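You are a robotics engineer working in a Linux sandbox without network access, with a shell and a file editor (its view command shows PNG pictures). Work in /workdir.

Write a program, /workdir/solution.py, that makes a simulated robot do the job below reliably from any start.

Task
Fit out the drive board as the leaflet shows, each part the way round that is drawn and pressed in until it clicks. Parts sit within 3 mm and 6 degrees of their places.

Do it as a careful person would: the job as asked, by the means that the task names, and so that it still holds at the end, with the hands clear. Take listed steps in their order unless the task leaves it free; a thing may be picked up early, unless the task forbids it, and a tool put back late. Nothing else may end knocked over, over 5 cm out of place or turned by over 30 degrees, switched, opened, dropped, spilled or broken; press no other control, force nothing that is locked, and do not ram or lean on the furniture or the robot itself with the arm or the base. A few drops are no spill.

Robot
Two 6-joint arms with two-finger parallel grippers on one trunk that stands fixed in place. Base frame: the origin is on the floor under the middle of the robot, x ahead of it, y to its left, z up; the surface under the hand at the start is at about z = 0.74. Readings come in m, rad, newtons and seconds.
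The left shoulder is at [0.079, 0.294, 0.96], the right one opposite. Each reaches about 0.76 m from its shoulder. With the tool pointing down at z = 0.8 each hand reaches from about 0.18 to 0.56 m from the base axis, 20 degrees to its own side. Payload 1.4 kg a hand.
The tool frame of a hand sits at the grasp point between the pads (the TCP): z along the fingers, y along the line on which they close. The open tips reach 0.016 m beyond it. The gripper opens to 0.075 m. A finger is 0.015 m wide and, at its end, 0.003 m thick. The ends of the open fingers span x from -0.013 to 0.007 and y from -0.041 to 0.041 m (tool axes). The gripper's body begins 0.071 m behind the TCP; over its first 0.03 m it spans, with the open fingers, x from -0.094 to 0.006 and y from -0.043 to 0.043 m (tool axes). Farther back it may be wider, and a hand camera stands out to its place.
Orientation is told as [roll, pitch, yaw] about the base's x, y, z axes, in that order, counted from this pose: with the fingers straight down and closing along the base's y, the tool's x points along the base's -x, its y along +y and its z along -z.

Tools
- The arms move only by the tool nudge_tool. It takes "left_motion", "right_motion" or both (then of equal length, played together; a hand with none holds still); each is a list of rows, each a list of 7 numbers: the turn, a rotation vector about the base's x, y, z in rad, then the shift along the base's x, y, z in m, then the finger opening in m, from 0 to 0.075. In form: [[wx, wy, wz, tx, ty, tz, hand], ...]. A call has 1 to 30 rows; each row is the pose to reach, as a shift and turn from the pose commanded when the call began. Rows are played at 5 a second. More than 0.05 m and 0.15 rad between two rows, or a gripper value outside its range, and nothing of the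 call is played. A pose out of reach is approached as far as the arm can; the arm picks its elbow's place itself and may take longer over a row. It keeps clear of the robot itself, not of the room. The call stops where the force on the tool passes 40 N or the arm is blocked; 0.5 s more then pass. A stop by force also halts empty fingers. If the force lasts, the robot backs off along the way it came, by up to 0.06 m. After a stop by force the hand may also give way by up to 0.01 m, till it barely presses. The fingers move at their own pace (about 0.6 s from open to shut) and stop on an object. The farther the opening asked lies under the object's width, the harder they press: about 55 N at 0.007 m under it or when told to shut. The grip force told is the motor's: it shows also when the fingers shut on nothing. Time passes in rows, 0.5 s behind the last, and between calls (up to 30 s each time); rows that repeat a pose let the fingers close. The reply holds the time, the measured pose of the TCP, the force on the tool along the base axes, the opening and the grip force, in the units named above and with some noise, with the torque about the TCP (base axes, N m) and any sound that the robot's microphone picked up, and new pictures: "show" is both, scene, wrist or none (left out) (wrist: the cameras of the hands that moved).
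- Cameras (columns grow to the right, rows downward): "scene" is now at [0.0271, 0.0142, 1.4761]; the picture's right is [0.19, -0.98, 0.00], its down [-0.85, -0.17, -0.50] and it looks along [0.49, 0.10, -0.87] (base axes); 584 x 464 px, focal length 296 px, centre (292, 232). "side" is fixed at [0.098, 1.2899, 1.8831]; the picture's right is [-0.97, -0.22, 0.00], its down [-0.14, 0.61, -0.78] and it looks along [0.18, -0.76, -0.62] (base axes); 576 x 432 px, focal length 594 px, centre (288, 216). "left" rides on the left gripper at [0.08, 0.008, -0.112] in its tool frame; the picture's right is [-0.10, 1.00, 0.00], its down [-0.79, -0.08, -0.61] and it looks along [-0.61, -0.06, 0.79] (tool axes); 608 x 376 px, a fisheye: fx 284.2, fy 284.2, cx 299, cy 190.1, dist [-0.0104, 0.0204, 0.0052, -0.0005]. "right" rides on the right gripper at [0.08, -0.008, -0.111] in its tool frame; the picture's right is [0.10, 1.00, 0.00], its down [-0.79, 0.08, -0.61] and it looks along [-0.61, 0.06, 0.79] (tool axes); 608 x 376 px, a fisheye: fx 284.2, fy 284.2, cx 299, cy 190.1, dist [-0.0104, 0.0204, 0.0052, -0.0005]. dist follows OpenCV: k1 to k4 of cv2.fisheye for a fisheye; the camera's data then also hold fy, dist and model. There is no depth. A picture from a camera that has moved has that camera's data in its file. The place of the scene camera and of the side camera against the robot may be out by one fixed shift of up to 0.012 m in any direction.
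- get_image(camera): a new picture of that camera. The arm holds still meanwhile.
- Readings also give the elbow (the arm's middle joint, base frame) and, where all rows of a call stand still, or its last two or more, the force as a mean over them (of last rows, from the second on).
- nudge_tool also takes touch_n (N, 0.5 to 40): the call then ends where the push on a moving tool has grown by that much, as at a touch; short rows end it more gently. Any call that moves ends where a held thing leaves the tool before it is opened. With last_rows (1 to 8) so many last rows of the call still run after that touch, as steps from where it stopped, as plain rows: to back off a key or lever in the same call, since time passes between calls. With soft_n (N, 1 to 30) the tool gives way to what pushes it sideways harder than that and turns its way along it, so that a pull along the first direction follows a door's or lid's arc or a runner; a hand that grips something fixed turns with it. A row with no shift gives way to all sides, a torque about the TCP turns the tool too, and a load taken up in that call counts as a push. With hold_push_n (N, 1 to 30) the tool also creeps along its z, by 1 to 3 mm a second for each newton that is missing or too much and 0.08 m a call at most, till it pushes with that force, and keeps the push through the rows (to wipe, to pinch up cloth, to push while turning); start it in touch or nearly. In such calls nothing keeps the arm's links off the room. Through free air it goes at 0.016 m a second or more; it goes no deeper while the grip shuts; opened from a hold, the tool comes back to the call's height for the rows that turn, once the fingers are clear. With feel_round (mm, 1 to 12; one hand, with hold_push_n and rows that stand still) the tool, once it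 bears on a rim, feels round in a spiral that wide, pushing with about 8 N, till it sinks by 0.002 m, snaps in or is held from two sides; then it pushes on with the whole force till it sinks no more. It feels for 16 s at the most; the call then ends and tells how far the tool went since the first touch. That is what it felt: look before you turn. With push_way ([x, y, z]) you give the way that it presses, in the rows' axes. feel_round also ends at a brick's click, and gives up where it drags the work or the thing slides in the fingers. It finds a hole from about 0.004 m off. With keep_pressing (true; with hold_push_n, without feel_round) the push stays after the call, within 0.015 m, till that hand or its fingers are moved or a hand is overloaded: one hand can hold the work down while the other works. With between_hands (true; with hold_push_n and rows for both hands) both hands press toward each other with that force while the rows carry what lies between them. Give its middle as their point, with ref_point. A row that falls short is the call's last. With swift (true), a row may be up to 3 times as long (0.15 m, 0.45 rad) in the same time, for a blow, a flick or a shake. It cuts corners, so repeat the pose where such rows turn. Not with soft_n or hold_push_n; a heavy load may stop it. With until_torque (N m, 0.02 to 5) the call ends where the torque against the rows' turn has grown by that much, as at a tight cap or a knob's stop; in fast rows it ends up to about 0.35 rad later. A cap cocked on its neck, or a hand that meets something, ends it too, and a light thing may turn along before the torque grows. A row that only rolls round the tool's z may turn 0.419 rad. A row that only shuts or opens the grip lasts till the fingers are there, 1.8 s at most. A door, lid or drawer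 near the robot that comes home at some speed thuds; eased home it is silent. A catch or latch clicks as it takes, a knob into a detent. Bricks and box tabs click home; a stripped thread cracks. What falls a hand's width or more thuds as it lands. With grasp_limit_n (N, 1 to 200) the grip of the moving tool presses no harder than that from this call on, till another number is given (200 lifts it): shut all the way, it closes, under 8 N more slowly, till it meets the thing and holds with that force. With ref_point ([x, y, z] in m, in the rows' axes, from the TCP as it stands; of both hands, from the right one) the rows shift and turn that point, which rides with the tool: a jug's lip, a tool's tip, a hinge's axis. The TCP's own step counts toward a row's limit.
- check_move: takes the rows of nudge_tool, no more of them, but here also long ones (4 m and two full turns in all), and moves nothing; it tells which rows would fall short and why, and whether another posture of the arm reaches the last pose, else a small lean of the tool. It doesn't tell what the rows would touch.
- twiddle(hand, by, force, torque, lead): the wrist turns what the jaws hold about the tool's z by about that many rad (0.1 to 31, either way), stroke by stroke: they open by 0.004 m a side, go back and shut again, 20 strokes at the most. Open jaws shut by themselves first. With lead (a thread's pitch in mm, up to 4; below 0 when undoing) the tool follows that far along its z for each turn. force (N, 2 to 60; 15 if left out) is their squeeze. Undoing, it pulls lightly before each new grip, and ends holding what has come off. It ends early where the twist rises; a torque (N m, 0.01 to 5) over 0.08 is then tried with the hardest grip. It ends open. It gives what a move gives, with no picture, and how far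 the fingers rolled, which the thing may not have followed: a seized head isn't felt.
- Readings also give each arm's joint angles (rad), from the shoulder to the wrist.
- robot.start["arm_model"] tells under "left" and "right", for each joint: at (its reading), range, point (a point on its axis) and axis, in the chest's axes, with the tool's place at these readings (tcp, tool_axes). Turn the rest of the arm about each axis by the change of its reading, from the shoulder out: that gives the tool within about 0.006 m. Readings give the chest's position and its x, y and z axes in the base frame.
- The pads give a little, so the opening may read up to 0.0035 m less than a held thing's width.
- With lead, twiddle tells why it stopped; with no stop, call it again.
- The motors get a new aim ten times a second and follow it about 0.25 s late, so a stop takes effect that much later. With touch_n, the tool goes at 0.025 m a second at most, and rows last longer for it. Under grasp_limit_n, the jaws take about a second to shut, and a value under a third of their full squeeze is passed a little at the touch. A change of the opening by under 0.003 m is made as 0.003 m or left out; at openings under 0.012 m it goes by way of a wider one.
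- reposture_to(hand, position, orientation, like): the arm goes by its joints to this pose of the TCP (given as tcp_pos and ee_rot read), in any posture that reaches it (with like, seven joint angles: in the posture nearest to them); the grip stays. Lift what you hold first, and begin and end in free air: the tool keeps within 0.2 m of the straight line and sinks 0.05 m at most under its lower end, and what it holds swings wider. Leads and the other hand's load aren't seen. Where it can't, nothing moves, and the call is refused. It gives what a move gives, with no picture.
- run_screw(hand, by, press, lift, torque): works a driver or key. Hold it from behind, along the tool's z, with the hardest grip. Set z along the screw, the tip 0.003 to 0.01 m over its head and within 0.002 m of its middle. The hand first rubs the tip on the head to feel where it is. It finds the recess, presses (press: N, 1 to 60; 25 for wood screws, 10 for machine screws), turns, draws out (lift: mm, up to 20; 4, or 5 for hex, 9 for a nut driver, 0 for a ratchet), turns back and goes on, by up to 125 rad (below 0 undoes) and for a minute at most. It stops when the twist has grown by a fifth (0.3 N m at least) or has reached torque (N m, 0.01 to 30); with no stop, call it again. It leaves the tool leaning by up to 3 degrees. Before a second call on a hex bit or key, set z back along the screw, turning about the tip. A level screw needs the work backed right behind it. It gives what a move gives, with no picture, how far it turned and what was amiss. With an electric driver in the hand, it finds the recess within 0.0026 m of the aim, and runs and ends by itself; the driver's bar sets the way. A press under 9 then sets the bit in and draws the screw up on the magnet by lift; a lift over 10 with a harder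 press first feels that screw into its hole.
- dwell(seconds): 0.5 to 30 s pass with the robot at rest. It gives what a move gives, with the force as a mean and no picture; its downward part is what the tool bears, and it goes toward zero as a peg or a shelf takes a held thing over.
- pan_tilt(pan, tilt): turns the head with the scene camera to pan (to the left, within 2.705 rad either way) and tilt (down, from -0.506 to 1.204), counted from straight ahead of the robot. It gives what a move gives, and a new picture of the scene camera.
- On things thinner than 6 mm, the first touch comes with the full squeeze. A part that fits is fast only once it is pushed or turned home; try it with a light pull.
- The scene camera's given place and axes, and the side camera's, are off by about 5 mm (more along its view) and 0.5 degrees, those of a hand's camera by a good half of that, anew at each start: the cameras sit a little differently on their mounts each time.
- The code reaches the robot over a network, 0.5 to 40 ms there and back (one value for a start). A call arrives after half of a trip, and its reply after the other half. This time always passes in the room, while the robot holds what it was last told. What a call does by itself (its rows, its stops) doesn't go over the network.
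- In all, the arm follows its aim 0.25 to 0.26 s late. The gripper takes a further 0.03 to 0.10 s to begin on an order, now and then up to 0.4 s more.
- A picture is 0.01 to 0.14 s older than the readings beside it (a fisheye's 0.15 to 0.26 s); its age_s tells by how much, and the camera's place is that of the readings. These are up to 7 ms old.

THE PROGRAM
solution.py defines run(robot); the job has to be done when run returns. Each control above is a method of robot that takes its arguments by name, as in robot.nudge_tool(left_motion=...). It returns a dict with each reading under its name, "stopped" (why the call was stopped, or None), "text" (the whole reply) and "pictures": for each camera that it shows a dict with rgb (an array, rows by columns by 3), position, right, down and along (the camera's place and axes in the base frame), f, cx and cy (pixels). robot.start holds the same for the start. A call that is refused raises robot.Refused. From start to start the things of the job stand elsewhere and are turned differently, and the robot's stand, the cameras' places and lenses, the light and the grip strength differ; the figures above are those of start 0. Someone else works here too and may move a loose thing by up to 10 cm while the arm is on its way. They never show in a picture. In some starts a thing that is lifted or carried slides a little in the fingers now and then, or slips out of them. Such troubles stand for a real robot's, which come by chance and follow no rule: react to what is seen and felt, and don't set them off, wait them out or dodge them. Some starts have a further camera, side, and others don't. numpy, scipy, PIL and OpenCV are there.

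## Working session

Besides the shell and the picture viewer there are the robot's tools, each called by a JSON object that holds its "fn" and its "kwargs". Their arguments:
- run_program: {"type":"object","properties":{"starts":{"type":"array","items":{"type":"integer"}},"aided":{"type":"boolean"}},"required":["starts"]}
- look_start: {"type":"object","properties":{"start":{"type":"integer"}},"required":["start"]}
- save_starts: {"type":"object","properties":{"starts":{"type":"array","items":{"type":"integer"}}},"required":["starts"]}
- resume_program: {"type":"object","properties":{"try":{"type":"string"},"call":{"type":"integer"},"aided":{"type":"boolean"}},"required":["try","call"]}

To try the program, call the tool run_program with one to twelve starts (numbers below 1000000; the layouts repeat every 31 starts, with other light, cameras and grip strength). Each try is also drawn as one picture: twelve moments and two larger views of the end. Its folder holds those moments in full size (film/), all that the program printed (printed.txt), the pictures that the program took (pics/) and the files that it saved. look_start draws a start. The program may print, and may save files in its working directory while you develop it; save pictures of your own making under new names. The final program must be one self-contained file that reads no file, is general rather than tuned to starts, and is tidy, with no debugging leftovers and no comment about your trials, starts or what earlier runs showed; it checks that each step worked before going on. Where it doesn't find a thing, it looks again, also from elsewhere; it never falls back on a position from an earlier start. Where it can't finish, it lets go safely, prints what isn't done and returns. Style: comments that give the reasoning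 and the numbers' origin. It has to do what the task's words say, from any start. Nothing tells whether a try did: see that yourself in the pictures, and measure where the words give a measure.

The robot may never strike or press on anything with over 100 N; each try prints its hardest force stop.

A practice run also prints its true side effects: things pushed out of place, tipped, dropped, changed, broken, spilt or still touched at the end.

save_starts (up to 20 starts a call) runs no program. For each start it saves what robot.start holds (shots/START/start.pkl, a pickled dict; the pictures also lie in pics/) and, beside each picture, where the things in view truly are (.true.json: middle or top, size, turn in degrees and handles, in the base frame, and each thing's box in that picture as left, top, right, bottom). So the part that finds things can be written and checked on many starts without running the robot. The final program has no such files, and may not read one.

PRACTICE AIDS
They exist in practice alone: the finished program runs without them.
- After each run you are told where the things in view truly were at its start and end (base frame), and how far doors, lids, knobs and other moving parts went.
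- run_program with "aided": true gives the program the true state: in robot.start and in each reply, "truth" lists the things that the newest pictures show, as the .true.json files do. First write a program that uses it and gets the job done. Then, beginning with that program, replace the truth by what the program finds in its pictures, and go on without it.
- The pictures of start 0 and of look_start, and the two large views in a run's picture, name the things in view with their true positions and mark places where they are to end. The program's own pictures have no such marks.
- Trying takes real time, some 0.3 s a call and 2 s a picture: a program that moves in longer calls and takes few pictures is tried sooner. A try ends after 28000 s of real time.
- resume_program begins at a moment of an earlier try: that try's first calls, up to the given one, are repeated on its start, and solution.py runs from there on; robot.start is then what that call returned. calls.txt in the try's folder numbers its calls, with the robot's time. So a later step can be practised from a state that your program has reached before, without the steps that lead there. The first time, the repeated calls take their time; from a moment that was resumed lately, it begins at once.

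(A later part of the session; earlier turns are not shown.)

```bash
cd /workdir && cat src/a_geometry.py src/b_shapes.py src/c_models.py
```

```text
import functools
import itertools

import cv2
import numpy as np
from scipy.ndimage import minimum_filter
from scipy.spatial import ConvexHull
from scipy.spatial.distance import cdist
from scipy.spatial.transform import Rotation

MM = 0.001
DEG = np.pi / 180
EX, EY, EZ = np.eye(3)

# ---------------------------------------------------------------- geometry


def turn(vector):
    return cv2.Rodrigues(np.asarray(vector, float))[0]


def turn_vector(R):
    return Rotation.from_matrix(R[:3, :3]).as_rotvec()


def pose(R=None, p=(0, 0, 0)):
    T = np.eye(4)
    if R is not None:
        T[:3, :3] = R
    T[:3, 3] = p
    return T


def poses(R, p):
    """A flat stack of poses from stacks of axes and of places that broadcast against each other."""
    T = np.zeros((*np.broadcast_shapes(R.shape[:-2], p.shape[:-1]), 4, 4))
    T[..., :3, :3], T[..., :3, 3], T[..., 3, 3] = R, p, 1
    return T.reshape(-1, 4, 4)


def inverse(T):
    return pose(T[:3, :3].T, -T[:3, :3].T @ T[:3, 3])


def carry(T, points):
    return np.asarray(points, float) @ T[:3, :3].T + T[:3, 3]


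def carry_all(stack, points):
    stack = np.float32(stack)
    return np.float32(points) @ stack[:, :3, :3].transpose(0, 2, 1) + stack[:, None, :3, 3]


def turned(T, vector, about):
    """T turned about a point of the outer frame."""
    return pose(turn(vector), about) @ shifted(T, -about)


def shifted(T, by):
    return pose(T[:3, :3], T[:3, 3] + by)


def twisted(T, twist):
    """T turned by twist[:3] about its own origin and shifted by twist[3:], both in the outer frame."""
    return pose(turn(twist[:3]) @ T[:3, :3], T[:3, 3] + twist[3:])


def twist_between(A, B):
    return np.r_[turn_vector(B[:3, :3] @ A[:3, :3].T), B[:3, 3] - A[:3, 3]]


def gap(A, B):
    """Distance (m) and angle (rad) between two poses."""
    twist = twist_between(A, B)
    return np.linalg.norm(twist[3:]), np.linalg.norm(twist[:3])


def unit(v):
    return v / (np.linalg.norm(v, axis=-1, keepdims=True) + 1e-12)


# ---------------------------------------------------------------- shapes made of convex solids

# Typical colours (RGB) of each material on upright faces and on top, in pictures that are balanced on the bench mat.
COLOURS = dict(
    mat=((90, 110, 100), (132, 157, 144)), pcb=((31, 60, 42), (52, 106, 72)), black=((16, 18, 16), (31, 31, 31)),
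    grey=((22, 25, 22), (62, 63, 62)), steel=((86, 92, 87), (155, 158, 152)), white=((88, 92, 80), (200, 197, 190)),
    red=((88, 35, 31), (144, 55, 53)), purple=((41, 30, 60), (81, 60, 116)), yellow=((98, 82, 24), (220, 195, 50)),
    green=((30, 75, 41), (64, 165, 90)), blue=((27, 50, 86), (72, 120, 200)), orange=((90, 46, 22), (219, 112, 57)),
    gold=((82, 68, 28), (145, 120, 47)), navy=((29, 38, 56), (43, 55, 82)), pink=((94, 57, 59), (185, 131, 140)),
    socket=((18, 55, 25), (70, 140, 88)), finger=((44, 45, 44), (52, 53, 52)), wire=((60, 25, 22), (108, 55, 46)))
MATERIALS = list(COLOURS)
# A face is a material on an upright side (even numbers) or on top (odd ones).
PALETTE = np.array(list(COLOURS.values()), float).reshape(-1, 3)
MAT_SHADE, MAT_FACE, PCB_FACE = 0, 1, 3


class Solid:
    """The convex hull of some points (mm), with its face planes and its sharp edges (m)."""

    def __init__(self, points, material, edges=True):
        self.points = np.asarray(points, float) * MM
        self.material = MATERIALS.index(material)
        equations = ConvexHull(self.points).equations
        self.planes = equations[np.unique(equations.round(5) + 0.0, axis=0, return_index=True)[1]]
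        self.centre = self.points.mean(0)
        self.radius = np.linalg.norm(self.points - self.centre, axis=1).max()
        on = np.abs(self.points @ self.planes[:, :3].T + self.planes[:, 3]) < 1e-7
        pairs = itertools.combinations(range(len(self.points)), 2)
        self.edges = [(i, j) for i, j in pairs if edges and (on[i] & on[j]).sum() >= 2]


def box(xs, ys, zs, material, edges=True):
    """A box from its ranges in mm; a single number stands for that width about zero."""
    spans = [(-s / 2, s / 2) if np.isscalar(s) else s for s in (xs, ys, zs)]
    return Solid(list(itertools.product(*spans)), material, edges)


def about(middle, width):
    return middle - width / 2, middle + width / 2


class Shape:
    """A rigid set of solids, with points spread along their edges for fitting to pictures."""

    def __init__(self, solids, spacing=1.5):
        self.solids = solids
        self.corners = np.vstack([s.points for s in solids])
        self.centres = np.array([s.centre for s in solids])
        self.radii = np.array([s.radius for s in solids])
        rows = [np.zeros((0, 7))]
        for k, s in enumerate(solids):
            for i, j in s.edges:
                a, b = s.points[i], s.points[j]
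                n = int(min(np.linalg.norm(b - a) / (spacing * MM), 60))
                f = (np.arange(n)[:, None] + 1) / (n + 1)
                rows.append(np.c_[a + f * (b - a), np.tile(unit(b - a), (n, 1)), np.full(n, k)])
        rows = np.vstack(rows)
        self.edge_points, self.edge_ways, self.edge_solid = rows[:, :3], rows[:, 3:6], rows[:, 6].astype(int)


def cast(scene, origin, rays):
    """First hits of unit rays on a list of (shape, pose): depth, thing, solid, material and face normal."""
    n = len(rays)
    depth, normal = np.full(n, np.inf), np.zeros((n, 3))
    thing, solid, material = np.full((3, n), -1)
    for number, (shape, T) in enumerate(scene):
        o, d = (origin - T[:3, 3]) @ T[:3, :3], rays @ T[:3, :3]
        to = shape.centres - o
        reach = np.sqrt(np.maximum((to ** 2).sum(1) - shape.radii ** 2, 0))
        near = to @ d.T >= np.where(reach > 0, reach, -np.inf)[:, None]
        for k in np.flatnonzero(near.any(1)):
            s, idx = shape.solids[k], np.flatnonzero(near[k])
            rate = s.planes[:, :3] @ d[idx].T + 1e-15
            t = -(s.planes[:, :3] @ o + s.planes[:, 3])[:, None] / rate
            enter = np.where(rate < 0, t, -np.inf)
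            first = enter.max(0)
            hit = (first < np.where(rate > 0, t, np.inf).min(0)) & (first > 0) & (first < depth[idx])
            idx = idx[hit]
            depth[idx], thing[idx], solid[idx], material[idx] = first[hit], number, k, s.material
            normal[idx] = s.planes[enter[:, hit].argmax(0), :3] @ T[:3, :3].T
    return depth, thing, solid, material, normal


# ---------------------------------------------------------------- the things of the job
# All sizes are in mm and were measured on close pictures. The board's frame has its origin in the middle of the
# circuit board's top, x to the back, y to the left. A part's frame lies under its pins, turned as the leaflet draws it.

BENCH = 0.74
BOARD_HEIGHT = 28 * MM


def finger_solids(side, rings):
    """A finger with its pad in the plane y = 0, from rings of (z, thickness, front x, back x) in the tool's frame."""
    corners = [[(x, side * y, z) for x in (front, back) for y in (0, thick)] for z, thick, front, back in rings]
    return [Solid(a + b, "finger") for a, b in zip(corners, corners[1:])]


# The fingers as the hand's own camera sees their outline.
SEEN_RINGS = [(16, 1.8, 6.5, -6.9), (-12, 6.8, 6.5, -27.3), (-50, 22.7, 6.5, -49.9)]
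SEEN_FINGERS = {side: Shape(finger_solids(side, SEEN_RINGS)
                            + [box((-94, 6.5), sorted((0, 25 * side)), (-100, -50.01), "finger", edges=False)])
                for side in (1, -1)}
SEEN_PALM = Shape([box((-94, 6.5), 86, (-100, -62), "finger", edges=False)])


def seen_hand(T, opening):
    return [(SEEN_FINGERS[side], T @ pose(p=EY * side * opening / 2)) for side in (1, -1)] + [(SEEN_PALM, T)]


def both_fingers(opening):
    return Shape([Solid(s.points / MM + EY * side * opening / 2 / MM, "finger", bool(s.edges))
                  for side in (1, -1) for s in SEEN_FINGERS[side].solids] + SEEN_PALM.solids)


def resting_poses(shape, weight_centre):
    """The poses in which a shape lies still on a level top, with the angle (rad) that it takes to tip each over."""
    hull, rests = ConvexHull(shape.corners), []
    for plane in hull.equations[np.unique(hull.equations.round(4) + 0.0, axis=0, return_index=True)[1]]:
        R = Rotation.align_vectors([-EZ], [plane[:3]])[0].as_matrix()
        points = (shape.corners - weight_centre) @ R.T
        height = -points[:, 2].min()
        foot = points[points[:, 2] < 1e-6 - height, :2]
        tip = np.arctan2(-ConvexHull(foot, qhull_options="QJ").equations[:, 2].max(), height)
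        if tip > 7 * DEG:
            rests.append((pose(R, EZ * height - R @ weight_centre), tip))
    return rests


class Kind:
    """A kind of thing: its shape, the colour that gives it away, and how it may be held.

    A grip is a block of the part, the axis (0: x, 1: y, 2: z) along which the jaws close on it, and its cost for
    plugging in: best are jaws that close across the slot, for they centre the part where it matters. A grip
    without that cost is over the pins, and only good for moving the part on the bench.
    """

    def __init__(self, name, colour, solids, weight_centre=(0, 0, 0), grips=(), either_way=False):
        self.name, self.colour, self.shape = name, colour, Shape(solids, 1.0 if grips else 2.0)
        self.grips, self.either_way = grips, either_way
        self.middle = (self.shape.corners.min(0) + self.shape.corners.max(0)) / 2
        self.radius = np.linalg.norm(self.shape.corners - self.middle, axis=1).max()
        self.weight_centre = np.array(weight_centre) * MM
        self.rests = resting_poses(self.shape, self.weight_centre) if grips else [(np.eye(4), 1.0)]
        # A part that is the same either way round looks alike on opposite sides.
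        self.distinct_rests = [(T, tip) for T, tip in self.rests if not either_way or T[2, :2].sum() > -0.1]
        self.raised = 0


def driver(colour, length, sink_material, height):
    sink, plate = box(20, 20, (10.6, height), sink_material), box(length, 30, (9, 10.6), colour)
    pins = length / 2 - 6
    solids = [sink, plate, box(about(length / 2 - 3.5, 4.3), 22.4, (10.6, 10.65), "white"),
              box(about(pins, 4.9), 24, (0, 9), "black"), box(about(-pins, 4.9), 16, (0, 9), "black")]
    return Kind(colour + " driver", colour, solids, (0, 0, height / 2), [(sink, 0, 0.2), (sink, 1, 0)])


def fuse(colour):
    solids = [box(29, 8.8, (12, 30.3), colour), box(30, 10, (30.3, 34), colour)]
    solids += [box(about(x, 7.5), 1, (0, 12), "steel") for x in (-8.15, 8.15)]
    body = box(30, 10, (12, 34), colour)
    grips = [(body, 0, 2), (body, 1, 0), (box(22, 10, (0, 34), colour), 2, None)]
    return Kind(colour + " fuse", colour, solids, (0, 0, 22), grips, True)


def relay():
    body = box(28, 28, (11, 36), "grey")
    solids = [box(27.2, 27.2, (11.3, 35.8), "grey"), box(22.2, 6.2, (35.8, 35.85), "steel")]  # its edges are rounded
    solids += [box(about(x, 6.1), about(y, 0.8), (0, 11), "gold") for x in (-8.2, 8.2) for y in (-8.6, 8.6)]
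    return Kind("relay", "grey", solids, (0, 0, 22), [(body, 0, 0.8), (body, 1, 0), (box(22, 18, (0, 36), "grey"), 2, None)], True)


def jumper():
    body = box(22, 14, (9.4, 26.2), "orange")
    solids = [body, box(16.2, 8, (0, 9.4), "orange"), box(14, 3, (26.2, 34), "wire", edges=False)]
    return Kind("loop jumper", "orange", solids, (0, 0, 16), [(body, 0, 0.8), (body, 1, 0)], True)


def card():
    cover = box((-8, -0.8), 44, (24, 54), "steel")
    solids = [cover, box(1.6, 80, (8, 56), "navy"), box((0.8, 3.8), 44, (24, 54), "black"),
              box(1.6, about(-6, 57), (0, 8), "gold")]
    return Kind("processor card", "navy", solids, (-2, 0, 35), [(cover, 1, 0), (box((-8, 3.8), 44, (24, 54), "steel"), 0, 0)])


CARD, RELAY, JUMPER = card(), relay(), jumper()
RED, PURPLE = driver("red", 40, "black", 30.6), driver("purple", 34, "steel", 25.6)
BLUE, GREEN, YELLOW = fuse("blue"), fuse("green"), fuse("yellow")

STAND = Kind("card stand", "pink", [box(44, 84, (0, 5), "pink"), box(12, about(-6.4, 66), (5, 16), "pink")])
CARD.distinct_rests.append((pose(p=EZ * 8 * MM), 0))
HOLDER = Kind("fuse holder", "pink", [box(184, 48, (0, 5), "pink"), box(about(69, 16), 26, (5, 15), "pink")]
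              + [box(about(x, 16), 36, (5, 20), "pink") for x in (-69, -23, 23)])
TRAY = Kind("scrap tray", "red", [box(150, 100, (0, 28), "red")], either_way=True)


class Seat:
    """A place on the board: the kind that goes there, its pose when home, and how deep the socket is."""

    def __init__(self, name, kind, x, y, z, mouth):
        self.name, self.kind, self.T, self.depth = name, kind, pose(p=np.array([x, y, z]) * MM), (mouth - z) * MM


# The leaflet's steps 2 to 7. Within a step, the places farthest from the side that the hand comes from are first.
STEPS = [
    [Seat("CPU", CARD, 74.1, 0, 1.5, 9.5)],
    [Seat(f"axis {3 - k}", RED, 18, 20 + 40 * k, 0, 5.3) for k in range(3)],
    [Seat(f"axis {4 + k}", PURPLE, 18, -20 - 40 * k, 0, 5.3) for k in range(3)],
    [Seat("fuse", kind, -55, y, 1.7, 13.7) for kind, y in ((BLUE, 48), (GREEN, 76), (YELLOW, 104))],
    [Seat("brake", RELAY, -55, -2, 1.65, 12.65), Seat("power", RELAY, -55, -50, 1.65, 12.65)],
    [Seat("stop loop", JUMPER, -55, -100, 0.3, 9.7)],
]
SEATS = [seat for step in STEPS for seat in step]


def board_shape():
    solids = [box(184, 250, (-1.6, 0), "pcb"), box(191.4, 257.4, (-28, -2.7), "steel"),
              box(about(74.1, 9.1), about(-6.07, 62.1), (0, 9.5), "white"),
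              box(about(77, 12), (-117, -73), (0, 15), "black", edges=False)]
    for x, side in itertools.product((-70, 70), (1, -1)):
        solids += [box(about(x, 22), about(138 * side, 20), (-28, -25), "steel", edges=False),
                   box(about(x, 10), about(140 * side, 10), (-25, -19), "steel", edges=False)]
    for seat in SEATS:
        x, y = seat.T[:2, 3] / MM
        if seat.kind in (RED, PURPLE):
            pins = 14 if seat.kind is RED else 11
            solids += [box(about(x + a, 9.3), about(y, w), (0, 5.3), "black") for a, w in ((pins, 28.35), (-pins, 20.35))]
        elif seat.kind is RELAY:
            solids += [box(about(x, 31.8), about(y, 31.8), (0, 12.65), "grey")]
        elif seat.kind is JUMPER:
            solids += [box(about(x, 20.8), about(y, 13), (0, 9.7), "socket"), box(about(x, 17), about(y, 9), (1, 9.75), "black")]
        elif seat.kind is not CARD:
            solids += [box(about(x, 33.7), about(y, 12.85), (0, 13.7), "grey"),
                       box(about(-81, 10.2), about(y, 20.4), (-1, 0.05), seat.kind.colour)]
    return Shape(solids, 2.0)


BOARD = board_shape()
```

```bash
cd /workdir && cat src/d_vision.py src/e_arm.py
```

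```text
# ---------------------------------------------------------------- pictures and fitting


def tone(rgb):
    """Log colour as (lightness, red-green, blue-green). Lightness counts less, since shade changes it."""
    c = np.log(np.maximum(rgb, 0) + 14.0)
    return np.stack([0.2 * c.sum(-1), c[..., 0] - c[..., 1], c[..., 2] - c[..., 1]], -1)


class View:
    """One picture with its lens and the camera's pose in the world."""

    def __init__(self, picture, T=None, gain=None):
        self.raw = np.asarray(picture["rgb"], np.float32)
        self.reliable_gain, self.gain = gain is not None, np.ones(3) if gain is None else gain
        self.rgb = self.raw * np.float32(self.gain)
        self.f = np.array([picture["f"], picture.get("fy", picture["f"])])
        self.c = np.array([picture["cx"], picture["cy"]]) - 0.5
        self.k = picture.get("dist")
        self.told = pose(np.c_[picture["right"], picture["down"], picture["along"]], picture["position"])
        self.told[:3, :3] = Rotation.from_matrix(self.told[:3, :3]).as_matrix()
        self.T = self.told if T is None else T
        self.hand = []  # the gripper's own shapes, in the camera's frame
        self.backdrop = (None,)

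    def bend(self, angle):
        a, k = angle ** 2, self.k
        return angle * (1 + a * (k[0] + a * (k[1] + a * (k[2] + a * k[3]))))

    def pixels(self, points):
        """Pixels of points that are given in the camera's frame."""
        if self.k is None:
            return self.c + self.f * points[..., :2] / np.maximum(points[..., 2:], 1e-6)
        r = np.hypot(points[..., :1], points[..., 1:2]) + 1e-12
        return self.c + self.f * points[..., :2] / r * self.bend(np.arctan2(r, points[..., 2:]))

    def project(self, points):
        return self.pixels((np.asarray(points, float) - self.T[:3, 3]) @ self.T[:3, :3])

    def rays(self, uv):
        xy = (np.reshape(uv, (-1, 2)) - self.c) / self.f
        if self.k is None:
            return unit(np.c_[xy, np.ones(len(xy))]) @ self.T[:3, :3].T
        r = np.linalg.norm(xy, axis=1, keepdims=True) + 1e-12
        table = np.linspace(0, 1.5, 600)
        angle = np.interp(r, self.bend(table), table)
        return np.c_[xy / r * np.sin(angle), np.cos(angle)] @ self.T[:3, :3].T

    def on_plane(self, uv, z):
        d = self.rays(uv)
        return self.T[:3, 3] + d * ((z - self.T[2, 3]) / np.minimum(d[:, 2:], -1e-3))

    def shows(self, uv, margin=3):
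        """Whether pixels lie in the picture and, for a fisheye, in its lit circle (1.03 focal lengths)."""
        size = np.array(self.rgb.shape[1::-1])
        inside = ((uv > margin) & (uv < size - 1 - margin)).all(-1)
        return inside if self.k is None else inside & (np.linalg.norm(uv - self.c, axis=-1) < 1.03 * self.f[0] - margin)

    def sample(self, uv, image=None):
        flat = np.float32(uv).reshape(-1, 2)
        count = len(flat)
        flat = np.vstack([flat, np.zeros((256 - count % 256, 2), np.float32)]).reshape(-1, 256, 2)
        out = cv2.remap(self.rgb if image is None else image, flat, None, cv2.INTER_CUBIC)
        return out.reshape(flat.shape[0] * 256, -1)[:count].reshape(*np.shape(uv)[:-1], -1)

    def with_hand(self, scene):
        return list(scene) + [(shape, self.T @ T) for shape, T in self.hand]


def painted(material, normal):
    """Expected colour of faces, between that of a side and that of a top."""
    up = np.clip(normal[..., 2:], 0, 1)
    return PALETTE[2 * material] * (1 - up) + PALETTE[2 * material + 1] * up


class Edges:
    """Where a shape's visible edges may lie in a picture: a few candidates on the normal of each edge point."""

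    def __init__(self, view, shape, T, others, reach):
        self.view = view
        points, ways = carry(T, shape.edge_points), shape.edge_ways @ T[:3, :3].T
        uv = view.project(points)
        along = view.project(points + 0.2 * MM * ways) - uv
        keep = np.flatnonzero(view.shows(uv, 4) & (np.linalg.norm(along, axis=1) > 0.03))
        uv, across = uv[keep], unit(along[keep])[:, ::-1] * [1, -1]
        # Rays to both sides tell what an edge parts. Edges with another within 1.6 px blur into it and are left out.
        probes = uv[:, None] + across[:, None] * np.array([-1.6, -0.15, 0.15, 1.6])[:, None]
        hits = cast(view.with_hand([(shape, T)] + list(others)), view.T[:3, 3], view.rays(probes))
        depth, thing, solid, material, normal = (h.reshape(len(keep), 4, *h.shape[1:]) for h in hits)
        alike = (material[:, 1:] == material[:, :-1]) & (np.abs(np.diff(normal, axis=1)).sum(-1) < 0.3)
        distance = np.linalg.norm(points[keep] - view.T[:3, 3], axis=1)[:, None]
        own = (thing == 0) & (solid == shape.edge_solid[keep, None]) & (np.abs(depth - distance) < 0.012 * distance)
        hidden = (depth[:, 1:3] < 0.988 * distance).any(1)
        good = alike[:, 0] & alike[:, 2] & ~alike[:, 1] & own[:, 1:3].any(1) & ~hidden
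        self.index = keep[good]
        self.points, self.uv, self.across = shape.edge_points[self.index], uv[good], across[good]
        material, normal = material[good, 1:3], normal[good, 1:3]
        self.crease = material[:, 0] == material[:, 1]
        self.offset, self.worth = self.search(material, tone(painted(material, normal)), reach)

    def search(self, material, expected, reach, most=3):
        if not len(self.uv):
            return np.zeros((2, 0, most))
        s = np.arange(-reach - 2, reach + 2.1, 0.5)
        line = self.uv[:, None] + self.across[:, None] * s[:, None]
        side = self.across[:, None, ::-1] * [0.8, -0.8]
        profile = self.view.sample(np.stack([line - side, line, line + side])).mean(0)
        step = np.linalg.norm(profile[:, 5:-3] - profile[:, 3:-5], axis=-1)
        low = np.linalg.norm(profile[:, 4:-4] - profile[:, 2:-6], axis=-1)
        high = np.linalg.norm(profile[:, 6:-2] - profile[:, 4:-4], axis=-1)
        peak = (step >= low) & (step > high)
        offset = s[4:-4] + 0.25 * (low - high) / np.minimum(low + high - 2 * step, -1e-6) * peak
        # An edge counts by its contrast and by how much more each side looks like its own face than the other side does.
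        sides = tone(np.stack([profile[:, 1:-7], profile[:, 7:-1]]))
        miss = np.linalg.norm(sides[:, None] - expected.transpose(1, 0, 2)[None, :, :, None], axis=-1)
        known = (material >= 0).T[:, :, None]
        better = (known[0] * (miss[1, 0] - miss[0, 0]) + known[1] * (miss[0, 1] - miss[1, 1])) / known.sum(0)
        worst = np.maximum(known[0] * miss[0, 0], known[1] * miss[1, 1])
        order = np.where(self.crease[:, None], 0.4, 1 / (1 + np.exp(-np.clip(better / 0.05, -20, 20))))
        worth = peak * step ** 2 / (step ** 2 + 14 ** 2) * order / (1 + (worst / 0.6) ** 4)
        best = np.argsort(-worth / (1 + (offset / (reach + 1)) ** 2), axis=1)[:, :most]
        return np.take_along_axis(offset, best, 1), np.take_along_axis(worth, best, 1)

    def travel(self, T):
        """How far (px) the edge points have moved along their normals with the shape at pose T."""
        return ((self.view.project(carry(T, self.points)) - self.uv) * self.across).sum(1)

    def match(self, T, spread):
        """For each edge point the way (px) to its likeliest candidate, and that candidate's weight."""
        miss = self.offset - self.travel(T)[:, None]
        weight = self.worth / (1 + (miss / spread) ** 2) ** 2
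        best = weight.argmax(1)[:, None]
        return np.take_along_axis(miss, best, 1)[:, 0], np.take_along_axis(weight, best, 1)[:, 0]


class Fit:
    """A fitted pose, the share of visible edge points that found their edge, their number, and the pose's information."""

    def __init__(self, T, share, count, information):
        self.T, self.share, self.count, self.information = T, share, count, information


def stiffness(turns, shifts, R=np.eye(3)):
    """Information matrix of a pose that is known to these deviations (degrees, mm) along the axes of R."""
    frame = np.kron(np.eye(2), R[:3, :3])
    deviation = np.r_[np.broadcast_to(turns, 3) * DEG, np.broadcast_to(shifts, 3) * MM]
    return frame @ np.diag(deviation ** -2.0) @ frame.T


def fit_edges(views, shape, T, prior, others=(), reaches=(6, 3), anchor=None):
    """Move a shape till its edges lie on those in the pictures; the prior holds it toward the anchor."""
    anchor = T if anchor is None else anchor
    for reach in reaches:
        found = [Edges(view, shape, T, others, reach) for view in views]
        slopes = [np.stack([e.travel(twisted(T, 1e-4 * d)) for d in np.eye(6)], 1) / 1e-4 for e in found]
        J = np.vstack(slopes)
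        for spread in np.geomspace(reach, 0.7, 8):
            miss, weight = np.hstack([e.match(T, spread) for e in found])
            # Neighbouring points share their errors, so each is taken as good to about a pixel only.
            information = J.T @ (J * weight[:, None])
            step = np.linalg.solve(information + prior, J.T @ (weight * miss) + prior @ twist_between(T, anchor))
            T = twisted(T, step)
    weight = np.hstack([e.match(T, 1.0)[1] for e in found])
    sharp = ~np.hstack([e.crease for e in found])
    return Fit(T, weight[sharp].sum() / max(sharp.sum(), 8), int(sharp.sum()), information)


def usual_colour(colours):
    """The commonest colour among samples, by a mean shift from their median."""
    tones = tone(colours)
    middle = np.median(tones, 0)
    for width in (0.25, 0.18, 0.12, 0.09, 0.07, 0.07):
        weight = np.exp(-0.5 * (((tones - middle) / [2, 1, 1] / width) ** 2).sum(1)) + 1e-12
        middle = weight @ tones / weight.sum()
    return weight @ colours / weight.sum()


def tone_scales():
    """For each face, the matrix that turns a miss in tone into deviations.

    Gloss and the camera's saturation change a colour's strength by a quarter, its hue much less. Dark faces are noisy,
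    and steel may be anything from dull to glaring. The mat is the colour that pictures are balanced on.
    """
    scales = []
    for face, (colour, (_, a, b)) in enumerate(zip(PALETTE, tone(PALETTE))):
        strength, noise = np.hypot(a, b), 2.5 / (colour.mean() + 14)
        light = 0.2 if MATERIALS[face // 2] in ("steel", "gold", "black", "finger") or face % 2 == 0 else 0.16
        spread = (light, 0.06, 0.04) if face <= MAT_FACE else (light, 0.035 + noise + 0.27 * strength, 0.035 + noise + 0.08 * strength)
        c, s = unit(np.array([a + 1e-6, b]))
        scales.append(np.array([[1, 0, 0], [0, c, s], [0, -s, c]]) / np.array(spread)[:, None])
    return np.float32(scales)


FACE_TONES, FACE_SCALES = np.float32(tone(PALETTE)), tone_scales()


def likeness(tones, face):
    miss = np.einsum("...ij,...j->...i", FACE_SCALES[face], tones - FACE_TONES[face])
    return np.exp(-0.5 * (miss ** 2).sum(-1))


def faces_of(hits):
    return np.where(hits[3] >= 0, 2 * hits[3] + (hits[4][:, 2] > 0.5), -1)


class Patch:
    """A square piece of a picture round a point, for laying drawings of a shape over it at every shift up to a reach."""

    def __init__(self, view, point, radius, reach, others=(), size=22):
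        self.view, self.point = view, point
        distance = np.linalg.norm(point - view.T[:3, 3])
        per_metre = view.f[0] / distance * (1.15 if view.k is not None else 1.35)
        self.stride = max(1.0, radius * per_metre / size)
        inner, self.play = (int(r * per_metre / self.stride) + 1 for r in (radius, reach))
        steps = np.arange(-inner - self.play, inner + self.play + 1) * self.stride
        self.centre = view.project(point)
        uv = self.centre + np.stack(np.meshgrid(steps, steps), -1)
        self.tones = tone(view.sample(uv, cv2.GaussianBlur(view.rgb, (0, 0), 0.3 * self.stride)))
        self.rays = view.rays(uv[self.play:-self.play, self.play:-self.play])
        self.side = 2 * inner + 1
        hits = cast(view.with_hand(others), view.T[:3, 3], view.rays(uv))
        behind = faces_of(hits).reshape(uv.shape[:2])
        self.open = view.shows(uv, 1) & (hits[0].reshape(uv.shape[:2]) > distance - 0.3 * radius)
        # What the pixel would be without the thing: the mat, lit or in shade, or whatever else is known to be there.
        self.without = np.maximum.reduce([likeness(self.tones, f) for f in
                                          (MAT_FACE, MAT_SHADE, np.where(behind < 0, MAT_FACE, behind))])
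        self.evidence = {}

    def best(self, shape, T):
        """The best shift for a shape at a pose: the evidence for it there (log odds times pixels), and its pixel."""
        faces = faces_of(cast([(shape, T)], self.view.T[:3, 3], self.rays)).reshape(self.side, self.side)
        total = np.zeros((2 * self.play + 1,) * 2, np.float32)
        for face in np.unique(faces[faces >= 0]):
            if face not in self.evidence:
                odds = (likeness(self.tones, face) + 0.04) / (self.without + 0.1)
                self.evidence[face] = np.float32(np.log(odds) * self.open)
            total += cv2.matchTemplate(self.evidence[face], np.float32(faces == face), cv2.TM_CCORR)
        _, score, _, at = cv2.minMaxLoc(total)
        return score / max((faces >= 0).sum(), 1), score * self.stride ** 2, self.centre + (np.array(at) - self.play) * self.stride

    def slide(self, shape, T):
        """As best, but with the pose slid level to where it fits."""
        mean, score, pixel = self.best(shape, T)
        return mean, score, shifted(T, self.view.on_plane(pixel, self.point[2])[0] - self.point)


# ---------------------------------------------------------------- the arms
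# Lengths and joint ranges are those of robot.start["arm_model"]. Joints are counted here as: swing of the arm's
# plane, shoulder, elbow, wrist pitch, wrist yaw and roll.

SIDES = dict(left=1, right=-1)
DOWN = np.diag([-1.0, 1.0, -1.0])
UPPER_ARM, FOREARM, FOREARM_BEND = 0.264, np.hypot(0.245, 0.06), np.arctan2(0.06, 0.245)
LINKS = np.array([(0, 0, 0), (0.02, 0, 0), (0, 0, UPPER_ARM), (0.245, 0, 0.06), (0, 0, -0.074), (0, 0, 0)])
AXES = np.array([EZ, EY, EY, EY, EX, EZ])
ZEROS = np.array([0, 0, np.pi / 2, np.pi / 2, 0, 0])
WRIST_TO_TOOL = pose(DOWN, (-0.044, 0, -0.1663))
LOWEST = np.array([-2.58, -1.535, FOREARM_BEND, -1.535, -1.535, -2.059])
HIGHEST = np.array([2.58, 2.059, 3.054, 1.535, 1.535, 2.059])
# Rough masses (kg) and their places in each link. They only give the pattern of the sag, whose size is fitted.
MASSES = np.array([0, 1.24, 0.85, 0.46, 0.35, 0.6])
MASS_PLACES = np.array([(0, 0, 0), (0, 0, 0.13), (0.12, 0, 0.055), (0.02, 0, -0.05), (0, 0, -0.03), (0, 0, -0.085)])
# Torque per angle (N m / rad) by which a joint is held off its aim, from the readings while pressing on the board.
JOINT_STIFFNESS = np.array([370, 370, 370, 12, 12, 12])
CLICK_FORCES = (15, 21, 26, 29, 29)  # N; push fits take 6 to 30 N, and the robot stops by itself at 40 N
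WIDEST = 0.075


def shoulder(side):
    return np.array([0.06, 0.3 * side, 0.96])


def aimed(heading, lean):
    """The tool's axes with the fingers leaning from straight down toward the heading, camera underneath."""
    return turn(EZ * heading) @ turn(-EY * lean) @ DOWN


def attitudes(headings, leans, rolls=(0,)):
    """The same for all pairings of some angles (degrees), and rolled about the fingers."""
    return np.array([aimed(h * DEG, a * DEG) @ turn(EZ * r * DEG) for h, a, r in itertools.product(headings, leans, rolls)])


def outward(side, point):
    """The turn that points the base's x from a shoulder toward a point."""
    x, y, _ = point - shoulder(side)
    return turn(EZ * np.arctan2(y, x))


def link_frames(side, q):
    frames = [pose(p=shoulder(side))]
    for link, axis, angle in zip(LINKS, AXES, q - ZEROS):
        frames.append(frames[-1] @ pose(turn(axis * angle), link))
    return np.array(frames[1:] + [frames[-1] @ WRIST_TO_TOOL])


def joints_for(side, T):
    """Joint angles for a tool pose or a stack of them. Beyond its reach the elbow comes out straight."""
    wrist = T @ inverse(WRIST_TO_TOOL)
    x, y, z = np.moveaxis(wrist[..., :3, 3] - shoulder(side), -1, 0)
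    swing = np.arctan2(y, x)
    c, s = np.cos(swing)[..., None], np.sin(swing)[..., None]
    out, across = c * wrist[..., 0, :] + s * wrist[..., 1, :], c * wrist[..., 1, :] - s * wrist[..., 0, :]
    pitch = np.arctan2(out[..., 2], wrist[..., 2, 2])
    r, z = np.hypot(x, y) - 0.02 + 0.074 * np.sin(pitch), z + 0.074 * np.cos(pitch)
    bend = np.arccos(np.clip((r * r + z * z - UPPER_ARM ** 2 - FOREARM ** 2) / (2 * UPPER_ARM * FOREARM), -1, 1))
    lift = np.arctan2(r, z) - np.arctan2(FOREARM * np.sin(bend), UPPER_ARM + FOREARM * np.cos(bend))
    elbow = bend + FOREARM_BEND
    return np.stack([swing, lift, elbow, pitch + np.pi - lift - elbow,
                     np.arcsin(np.clip(-across[..., 2], -1, 1)), np.arctan2(across[..., 0], across[..., 1])], -1)


def slack(q):
    """How far (rad) a posture is from the nearest joint stop. The elbow counts from 0.3 rad short of straight."""
    return np.minimum(q - LOWEST - [0, 0, 0.3, 0, 0, 0], HIGHEST - q).min(-1)


class Errors:
    """How one arm's true tool pose differs from its readings, learnt from its camera's views of the board.

    Each joint has an offset, a sag under its load, play that the load takes up, and a scale error. The arm's foot may
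    be shifted, and the tool a little shifted and turned on the wrist.
    """

    USUAL = np.r_[np.zeros(6), 0, 0.0005, 0.0005, 0.0045, 0.0125, 0, np.zeros(21)]
    SPREAD = np.r_[0.02, 0.02, 0.02, 0.04, 0.04, 0.04, 1e-6, 0.001, 0.001, 0.004, 0.006, 0.006, np.full(6, 0.003),
                   np.full(6, 0.003), 0.008, 0.008, 0.003, np.full(3, 0.005), np.full(3, 0.0007)]
    # What the model leaves unexplained, from one posture to the next.
    SCATTER = np.diag(np.r_[np.full(3, 0.15 * DEG), np.full(3, 0.5 * MM)] ** 2)

    def __init__(self, side):
        self.side, self.values, self.sights = side, self.USUAL.copy(), []
        self.covariance = np.diag(self.SPREAD ** 2)

    def posture(self, reading):
        """The joint angles of a reading, and what each of a joint's four errors is multiplied with there."""
        q = joints_for(self.side, reading)
        frames = link_frames(self.side, q)[:6]
        places = np.array([carry(F, p) for F, p in zip(frames, MASS_PLACES)])
        loads = np.array([np.cross(-9.81 * MASSES[j:] @ (places[j:] - F[:3, 3]), EZ) @ F[:3, :3] @ AXES[j]
                          for j, F in enumerate(frames)])
        return q, np.array([np.ones(6), loads, np.tanh(loads / 0.1), q - [0, 0.7, 1.6, 0.3, 0, 0]])

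    def predict(self, q, factors):
        """The true tool pose, and its twist for a change of each value."""
        frames = link_frames(self.side, q + (self.values[:24].reshape(4, 6) * factors).sum(0))
        T = frames[6] @ pose(turn(self.values[27:30]), self.values[30:])
        axes = np.einsum("jab,jb->ja", frames[:6, :3, :3], AXES)
        by_joint = np.c_[axes, np.cross(axes, T[:3, 3] - frames[:6, :3, 3])].T
        slopes = np.hstack([by_joint * f for f in factors] + [np.eye(6)[:, 3:], np.kron(np.eye(2), T[:3, :3])])
        return shifted(T, self.values[24:27]), slopes

    def true(self, reading):
        return self.predict(*self.posture(reading))[0]

    def doubt(self, reading):
        slopes = self.predict(*self.posture(reading))[1]
        return slopes @ self.covariance @ slopes.T + self.SCATTER

    def reading_for(self, T):
        reading = T
        for _ in range(3):
            reading = twisted(reading, twist_between(self.true(reading), T))
        return reading

    def learn(self, reading, T, covariance):
        """Take in one more measured tool pose and fit the values again; sights that don't agree count less."""
        self.sights.append((*self.posture(reading), T, np.linalg.inv(covariance + self.SCATTER)))
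        for attempt in range(3):
            normal, pull = np.diag(self.SPREAD ** -2.0), (self.USUAL - self.values) / self.SPREAD ** 2
            for q, factors, seen, weight in self.sights:
                predicted, slopes = self.predict(q, factors)
                miss = twist_between(predicted, seen)
                weight = weight / (1 + (attempt > 0) * miss @ weight @ miss / 25)
                normal, pull = normal + slopes.T @ weight @ slopes, pull + slopes.T @ weight @ miss
            self.covariance = np.linalg.inv(normal)
            self.values = self.values + self.covariance @ pull


class Trouble(Exception):
    """A step didn't go as planned; the caller looks again and tries anew."""


def between(A, B, step=0.04):
    """Poses from A to B in steps that a row may take."""
    twist = twist_between(A, B)
    count = int(max(np.linalg.norm(twist[3:]) / step, np.linalg.norm(twist[:3]) / (3 * step))) + 1
    return [twisted(A, twist * (k + 1) / count) for k in range(count)]


class Arm:
    """One arm. Poses that come in and go out are true ones; readings stay inside."""

    def __init__(self, robot, name):
        self.robot, self.name, self.side = robot, name, SIDES[name]
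        self.errors, self.other = Errors(self.side), None
        self.jaws, self.gain = WIDEST, None
        self.local = np.zeros(6)  # what the newest picture adds to the learnt errors; good near this posture only
        # The thing in the jaws, the tool's pose in that thing's frame, the width held, and the planned hold's number.
        self.load = self.hold = self.width = self.meant = None
        self.take(robot.start)
        self.aim = self.reading  # the reading that the present command would lead to in free air
        self.mount = inverse(self.reading) @ View(robot.start["pictures"][name]).told

    def take(self, reply):
        self.reply = reply
        R = Rotation.from_euler("xyz", reply[self.name + "_ee_rot"]).as_matrix() @ DOWN
        self.reading = pose(R, reply[self.name + "_tcp_pos"])
        self.opening = reply[self.name + "_width"]

    @property
    def T(self):
        return twisted(self.errors.true(self.reading), self.local)

    @property
    def load_pose(self):
        return self.T @ inverse(self.hold)

    def reading_for(self, T):
        return self.errors.reading_for(twisted(T, -self.local))

    def ease(self, tools):
        """The slack of the posture for each of some true poses. The joints' stops are at their readings."""
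        return slack(joints_for(self.side, pose(p=-self.errors.values[24:27]) @ tools) - self.errors.values[:6])

    def play(self, aims, jaws=None, **options):
        self.jaws = self.jaws if jaws is None else float(np.clip(jaws, 0, WIDEST))
        rows = [[*map(float, twist_between(self.aim, T)), self.jaws] for T in aims]
        reply = self.robot.nudge_tool(**{self.name + "_motion": rows}, **options)
        self.take(reply)
        self.other.take(reply)
        self.aim = self.reading if self.reply["stopped"] else aims[-1]

    def wait(self, rows=1, jaws=None, **options):
        self.play([self.aim] * rows, jaws, **options)

    def follow(self, readings, jaws=None):
        """Go through poses in free air. Counting the rows from the last reading takes out the arm's droop."""
        while len(readings):
            self.aim = self.reading
            readings = between(self.aim, readings[0], 0.045) + readings[1:]
            angles = np.array([gap(self.aim, T)[1] for T in readings[:30]])
            count = (np.cumsum(angles > 1.6) == 0).sum()
            self.play(readings[:count], jaws)
            distance, angle = gap(self.reading, readings[count - 1])
            if self.reply["stopped"] or distance > 0.025 or angle > 0.12:
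                raise Trouble(f"the {self.name} arm fell short of its way")
            readings = readings[count:]

    def go(self, T, step=0.04, within=0.01, jaws=None):
        """A straight move in free air. Corrections go 0.7 of the way only, as joints that break loose overshoot."""
        target = self.reading_for(T)
        self.follow(between(self.reading, target, step), jaws)
        for _ in range(3):
            distance, angle = gap(self.reading, target)
            if distance > within or angle > 12 * within:
                self.follow([twisted(self.reading, 0.7 * twist_between(self.reading, target))])

    def back_off(self, way, step=0.015):
        """A straight move out of a contact, where the arm may lag behind its command."""
        self.play(between(self.aim, shifted(self.reading, way), step))

    def bearing(self, reading, point, force):
        """The aim at which the arm, held at that reading, pushes straight down through a point of the tool's frame.

        The wrist is thirty times softer than the big joints, so an aim straight below would wind it up and tilt the
        part. Each joint is instead aimed ahead by its share of the load.
        """
        q = joints_for(self.side, reading)
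        frames = link_frames(self.side, q)[:6]
        levers = np.cross(np.einsum("jab,jb->ja", frames[:, :3, :3], AXES), carry(reading, point) - frames[:, :3, 3])
        return link_frames(self.side, q - force * levers[:, 2] / JOINT_STIFFNESS)[6]

    def press(self, home, point):
        """Push toward a pose, harder step by step, till something clicks; then ease off. Tells whether it clicked."""
        home, force, clicked = self.reading_for(home), 0, False
        for most in CLICK_FORCES:
            here = shifted(home, EZ * (self.reading[2, 3] - 2 * MM - home[2, 3]))
            ramp = [self.bearing(here, point, f) for f in np.arange(most, force - 1, -3)[::-1]]
            self.play(between(self.aim, ramp[0], 0.01) + ramp[1:] + ramp[-1:] * 2)
            force, clicked = most, "snap" in str(self.reply.get("heard"))
            if clicked or self.reply["stopped"]:
                break
        rest = home if clicked else shifted(home, EZ * max(self.reading[2, 3] + 3 * MM - home[2, 3], 0))
        self.play(between(self.aim, rest, 0.015))
        return clicked

    def picture(self):
        """A view from the hand's camera. One row of rest first, as the picture is 0.26 s older than the readings."""
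        self.wait(show="wrist")
        view = View(self.reply["pictures"][self.name], gain=self.gain)
        view.reading, view.opening = self.reading, self.opening
        self.place(view)
        return view

    def place(self, view):
        view.T = twisted(self.errors.true(view.reading), self.local) @ self.mount
        view.hand = seen_hand(inverse(self.mount), view.opening)

    def fit_mount(self, views):
        """The camera sits a few millimetres off its given place. Its own open fingers show where."""
        for view in views:
            view.T, view.hand = self.mount, []
        fingers = both_fingers(views[0].opening)
        self.mount = inverse(fit_edges(views, fingers, np.eye(4), stiffness(0.05, 3), (), (12, 6, 3)).T) @ self.mount
```

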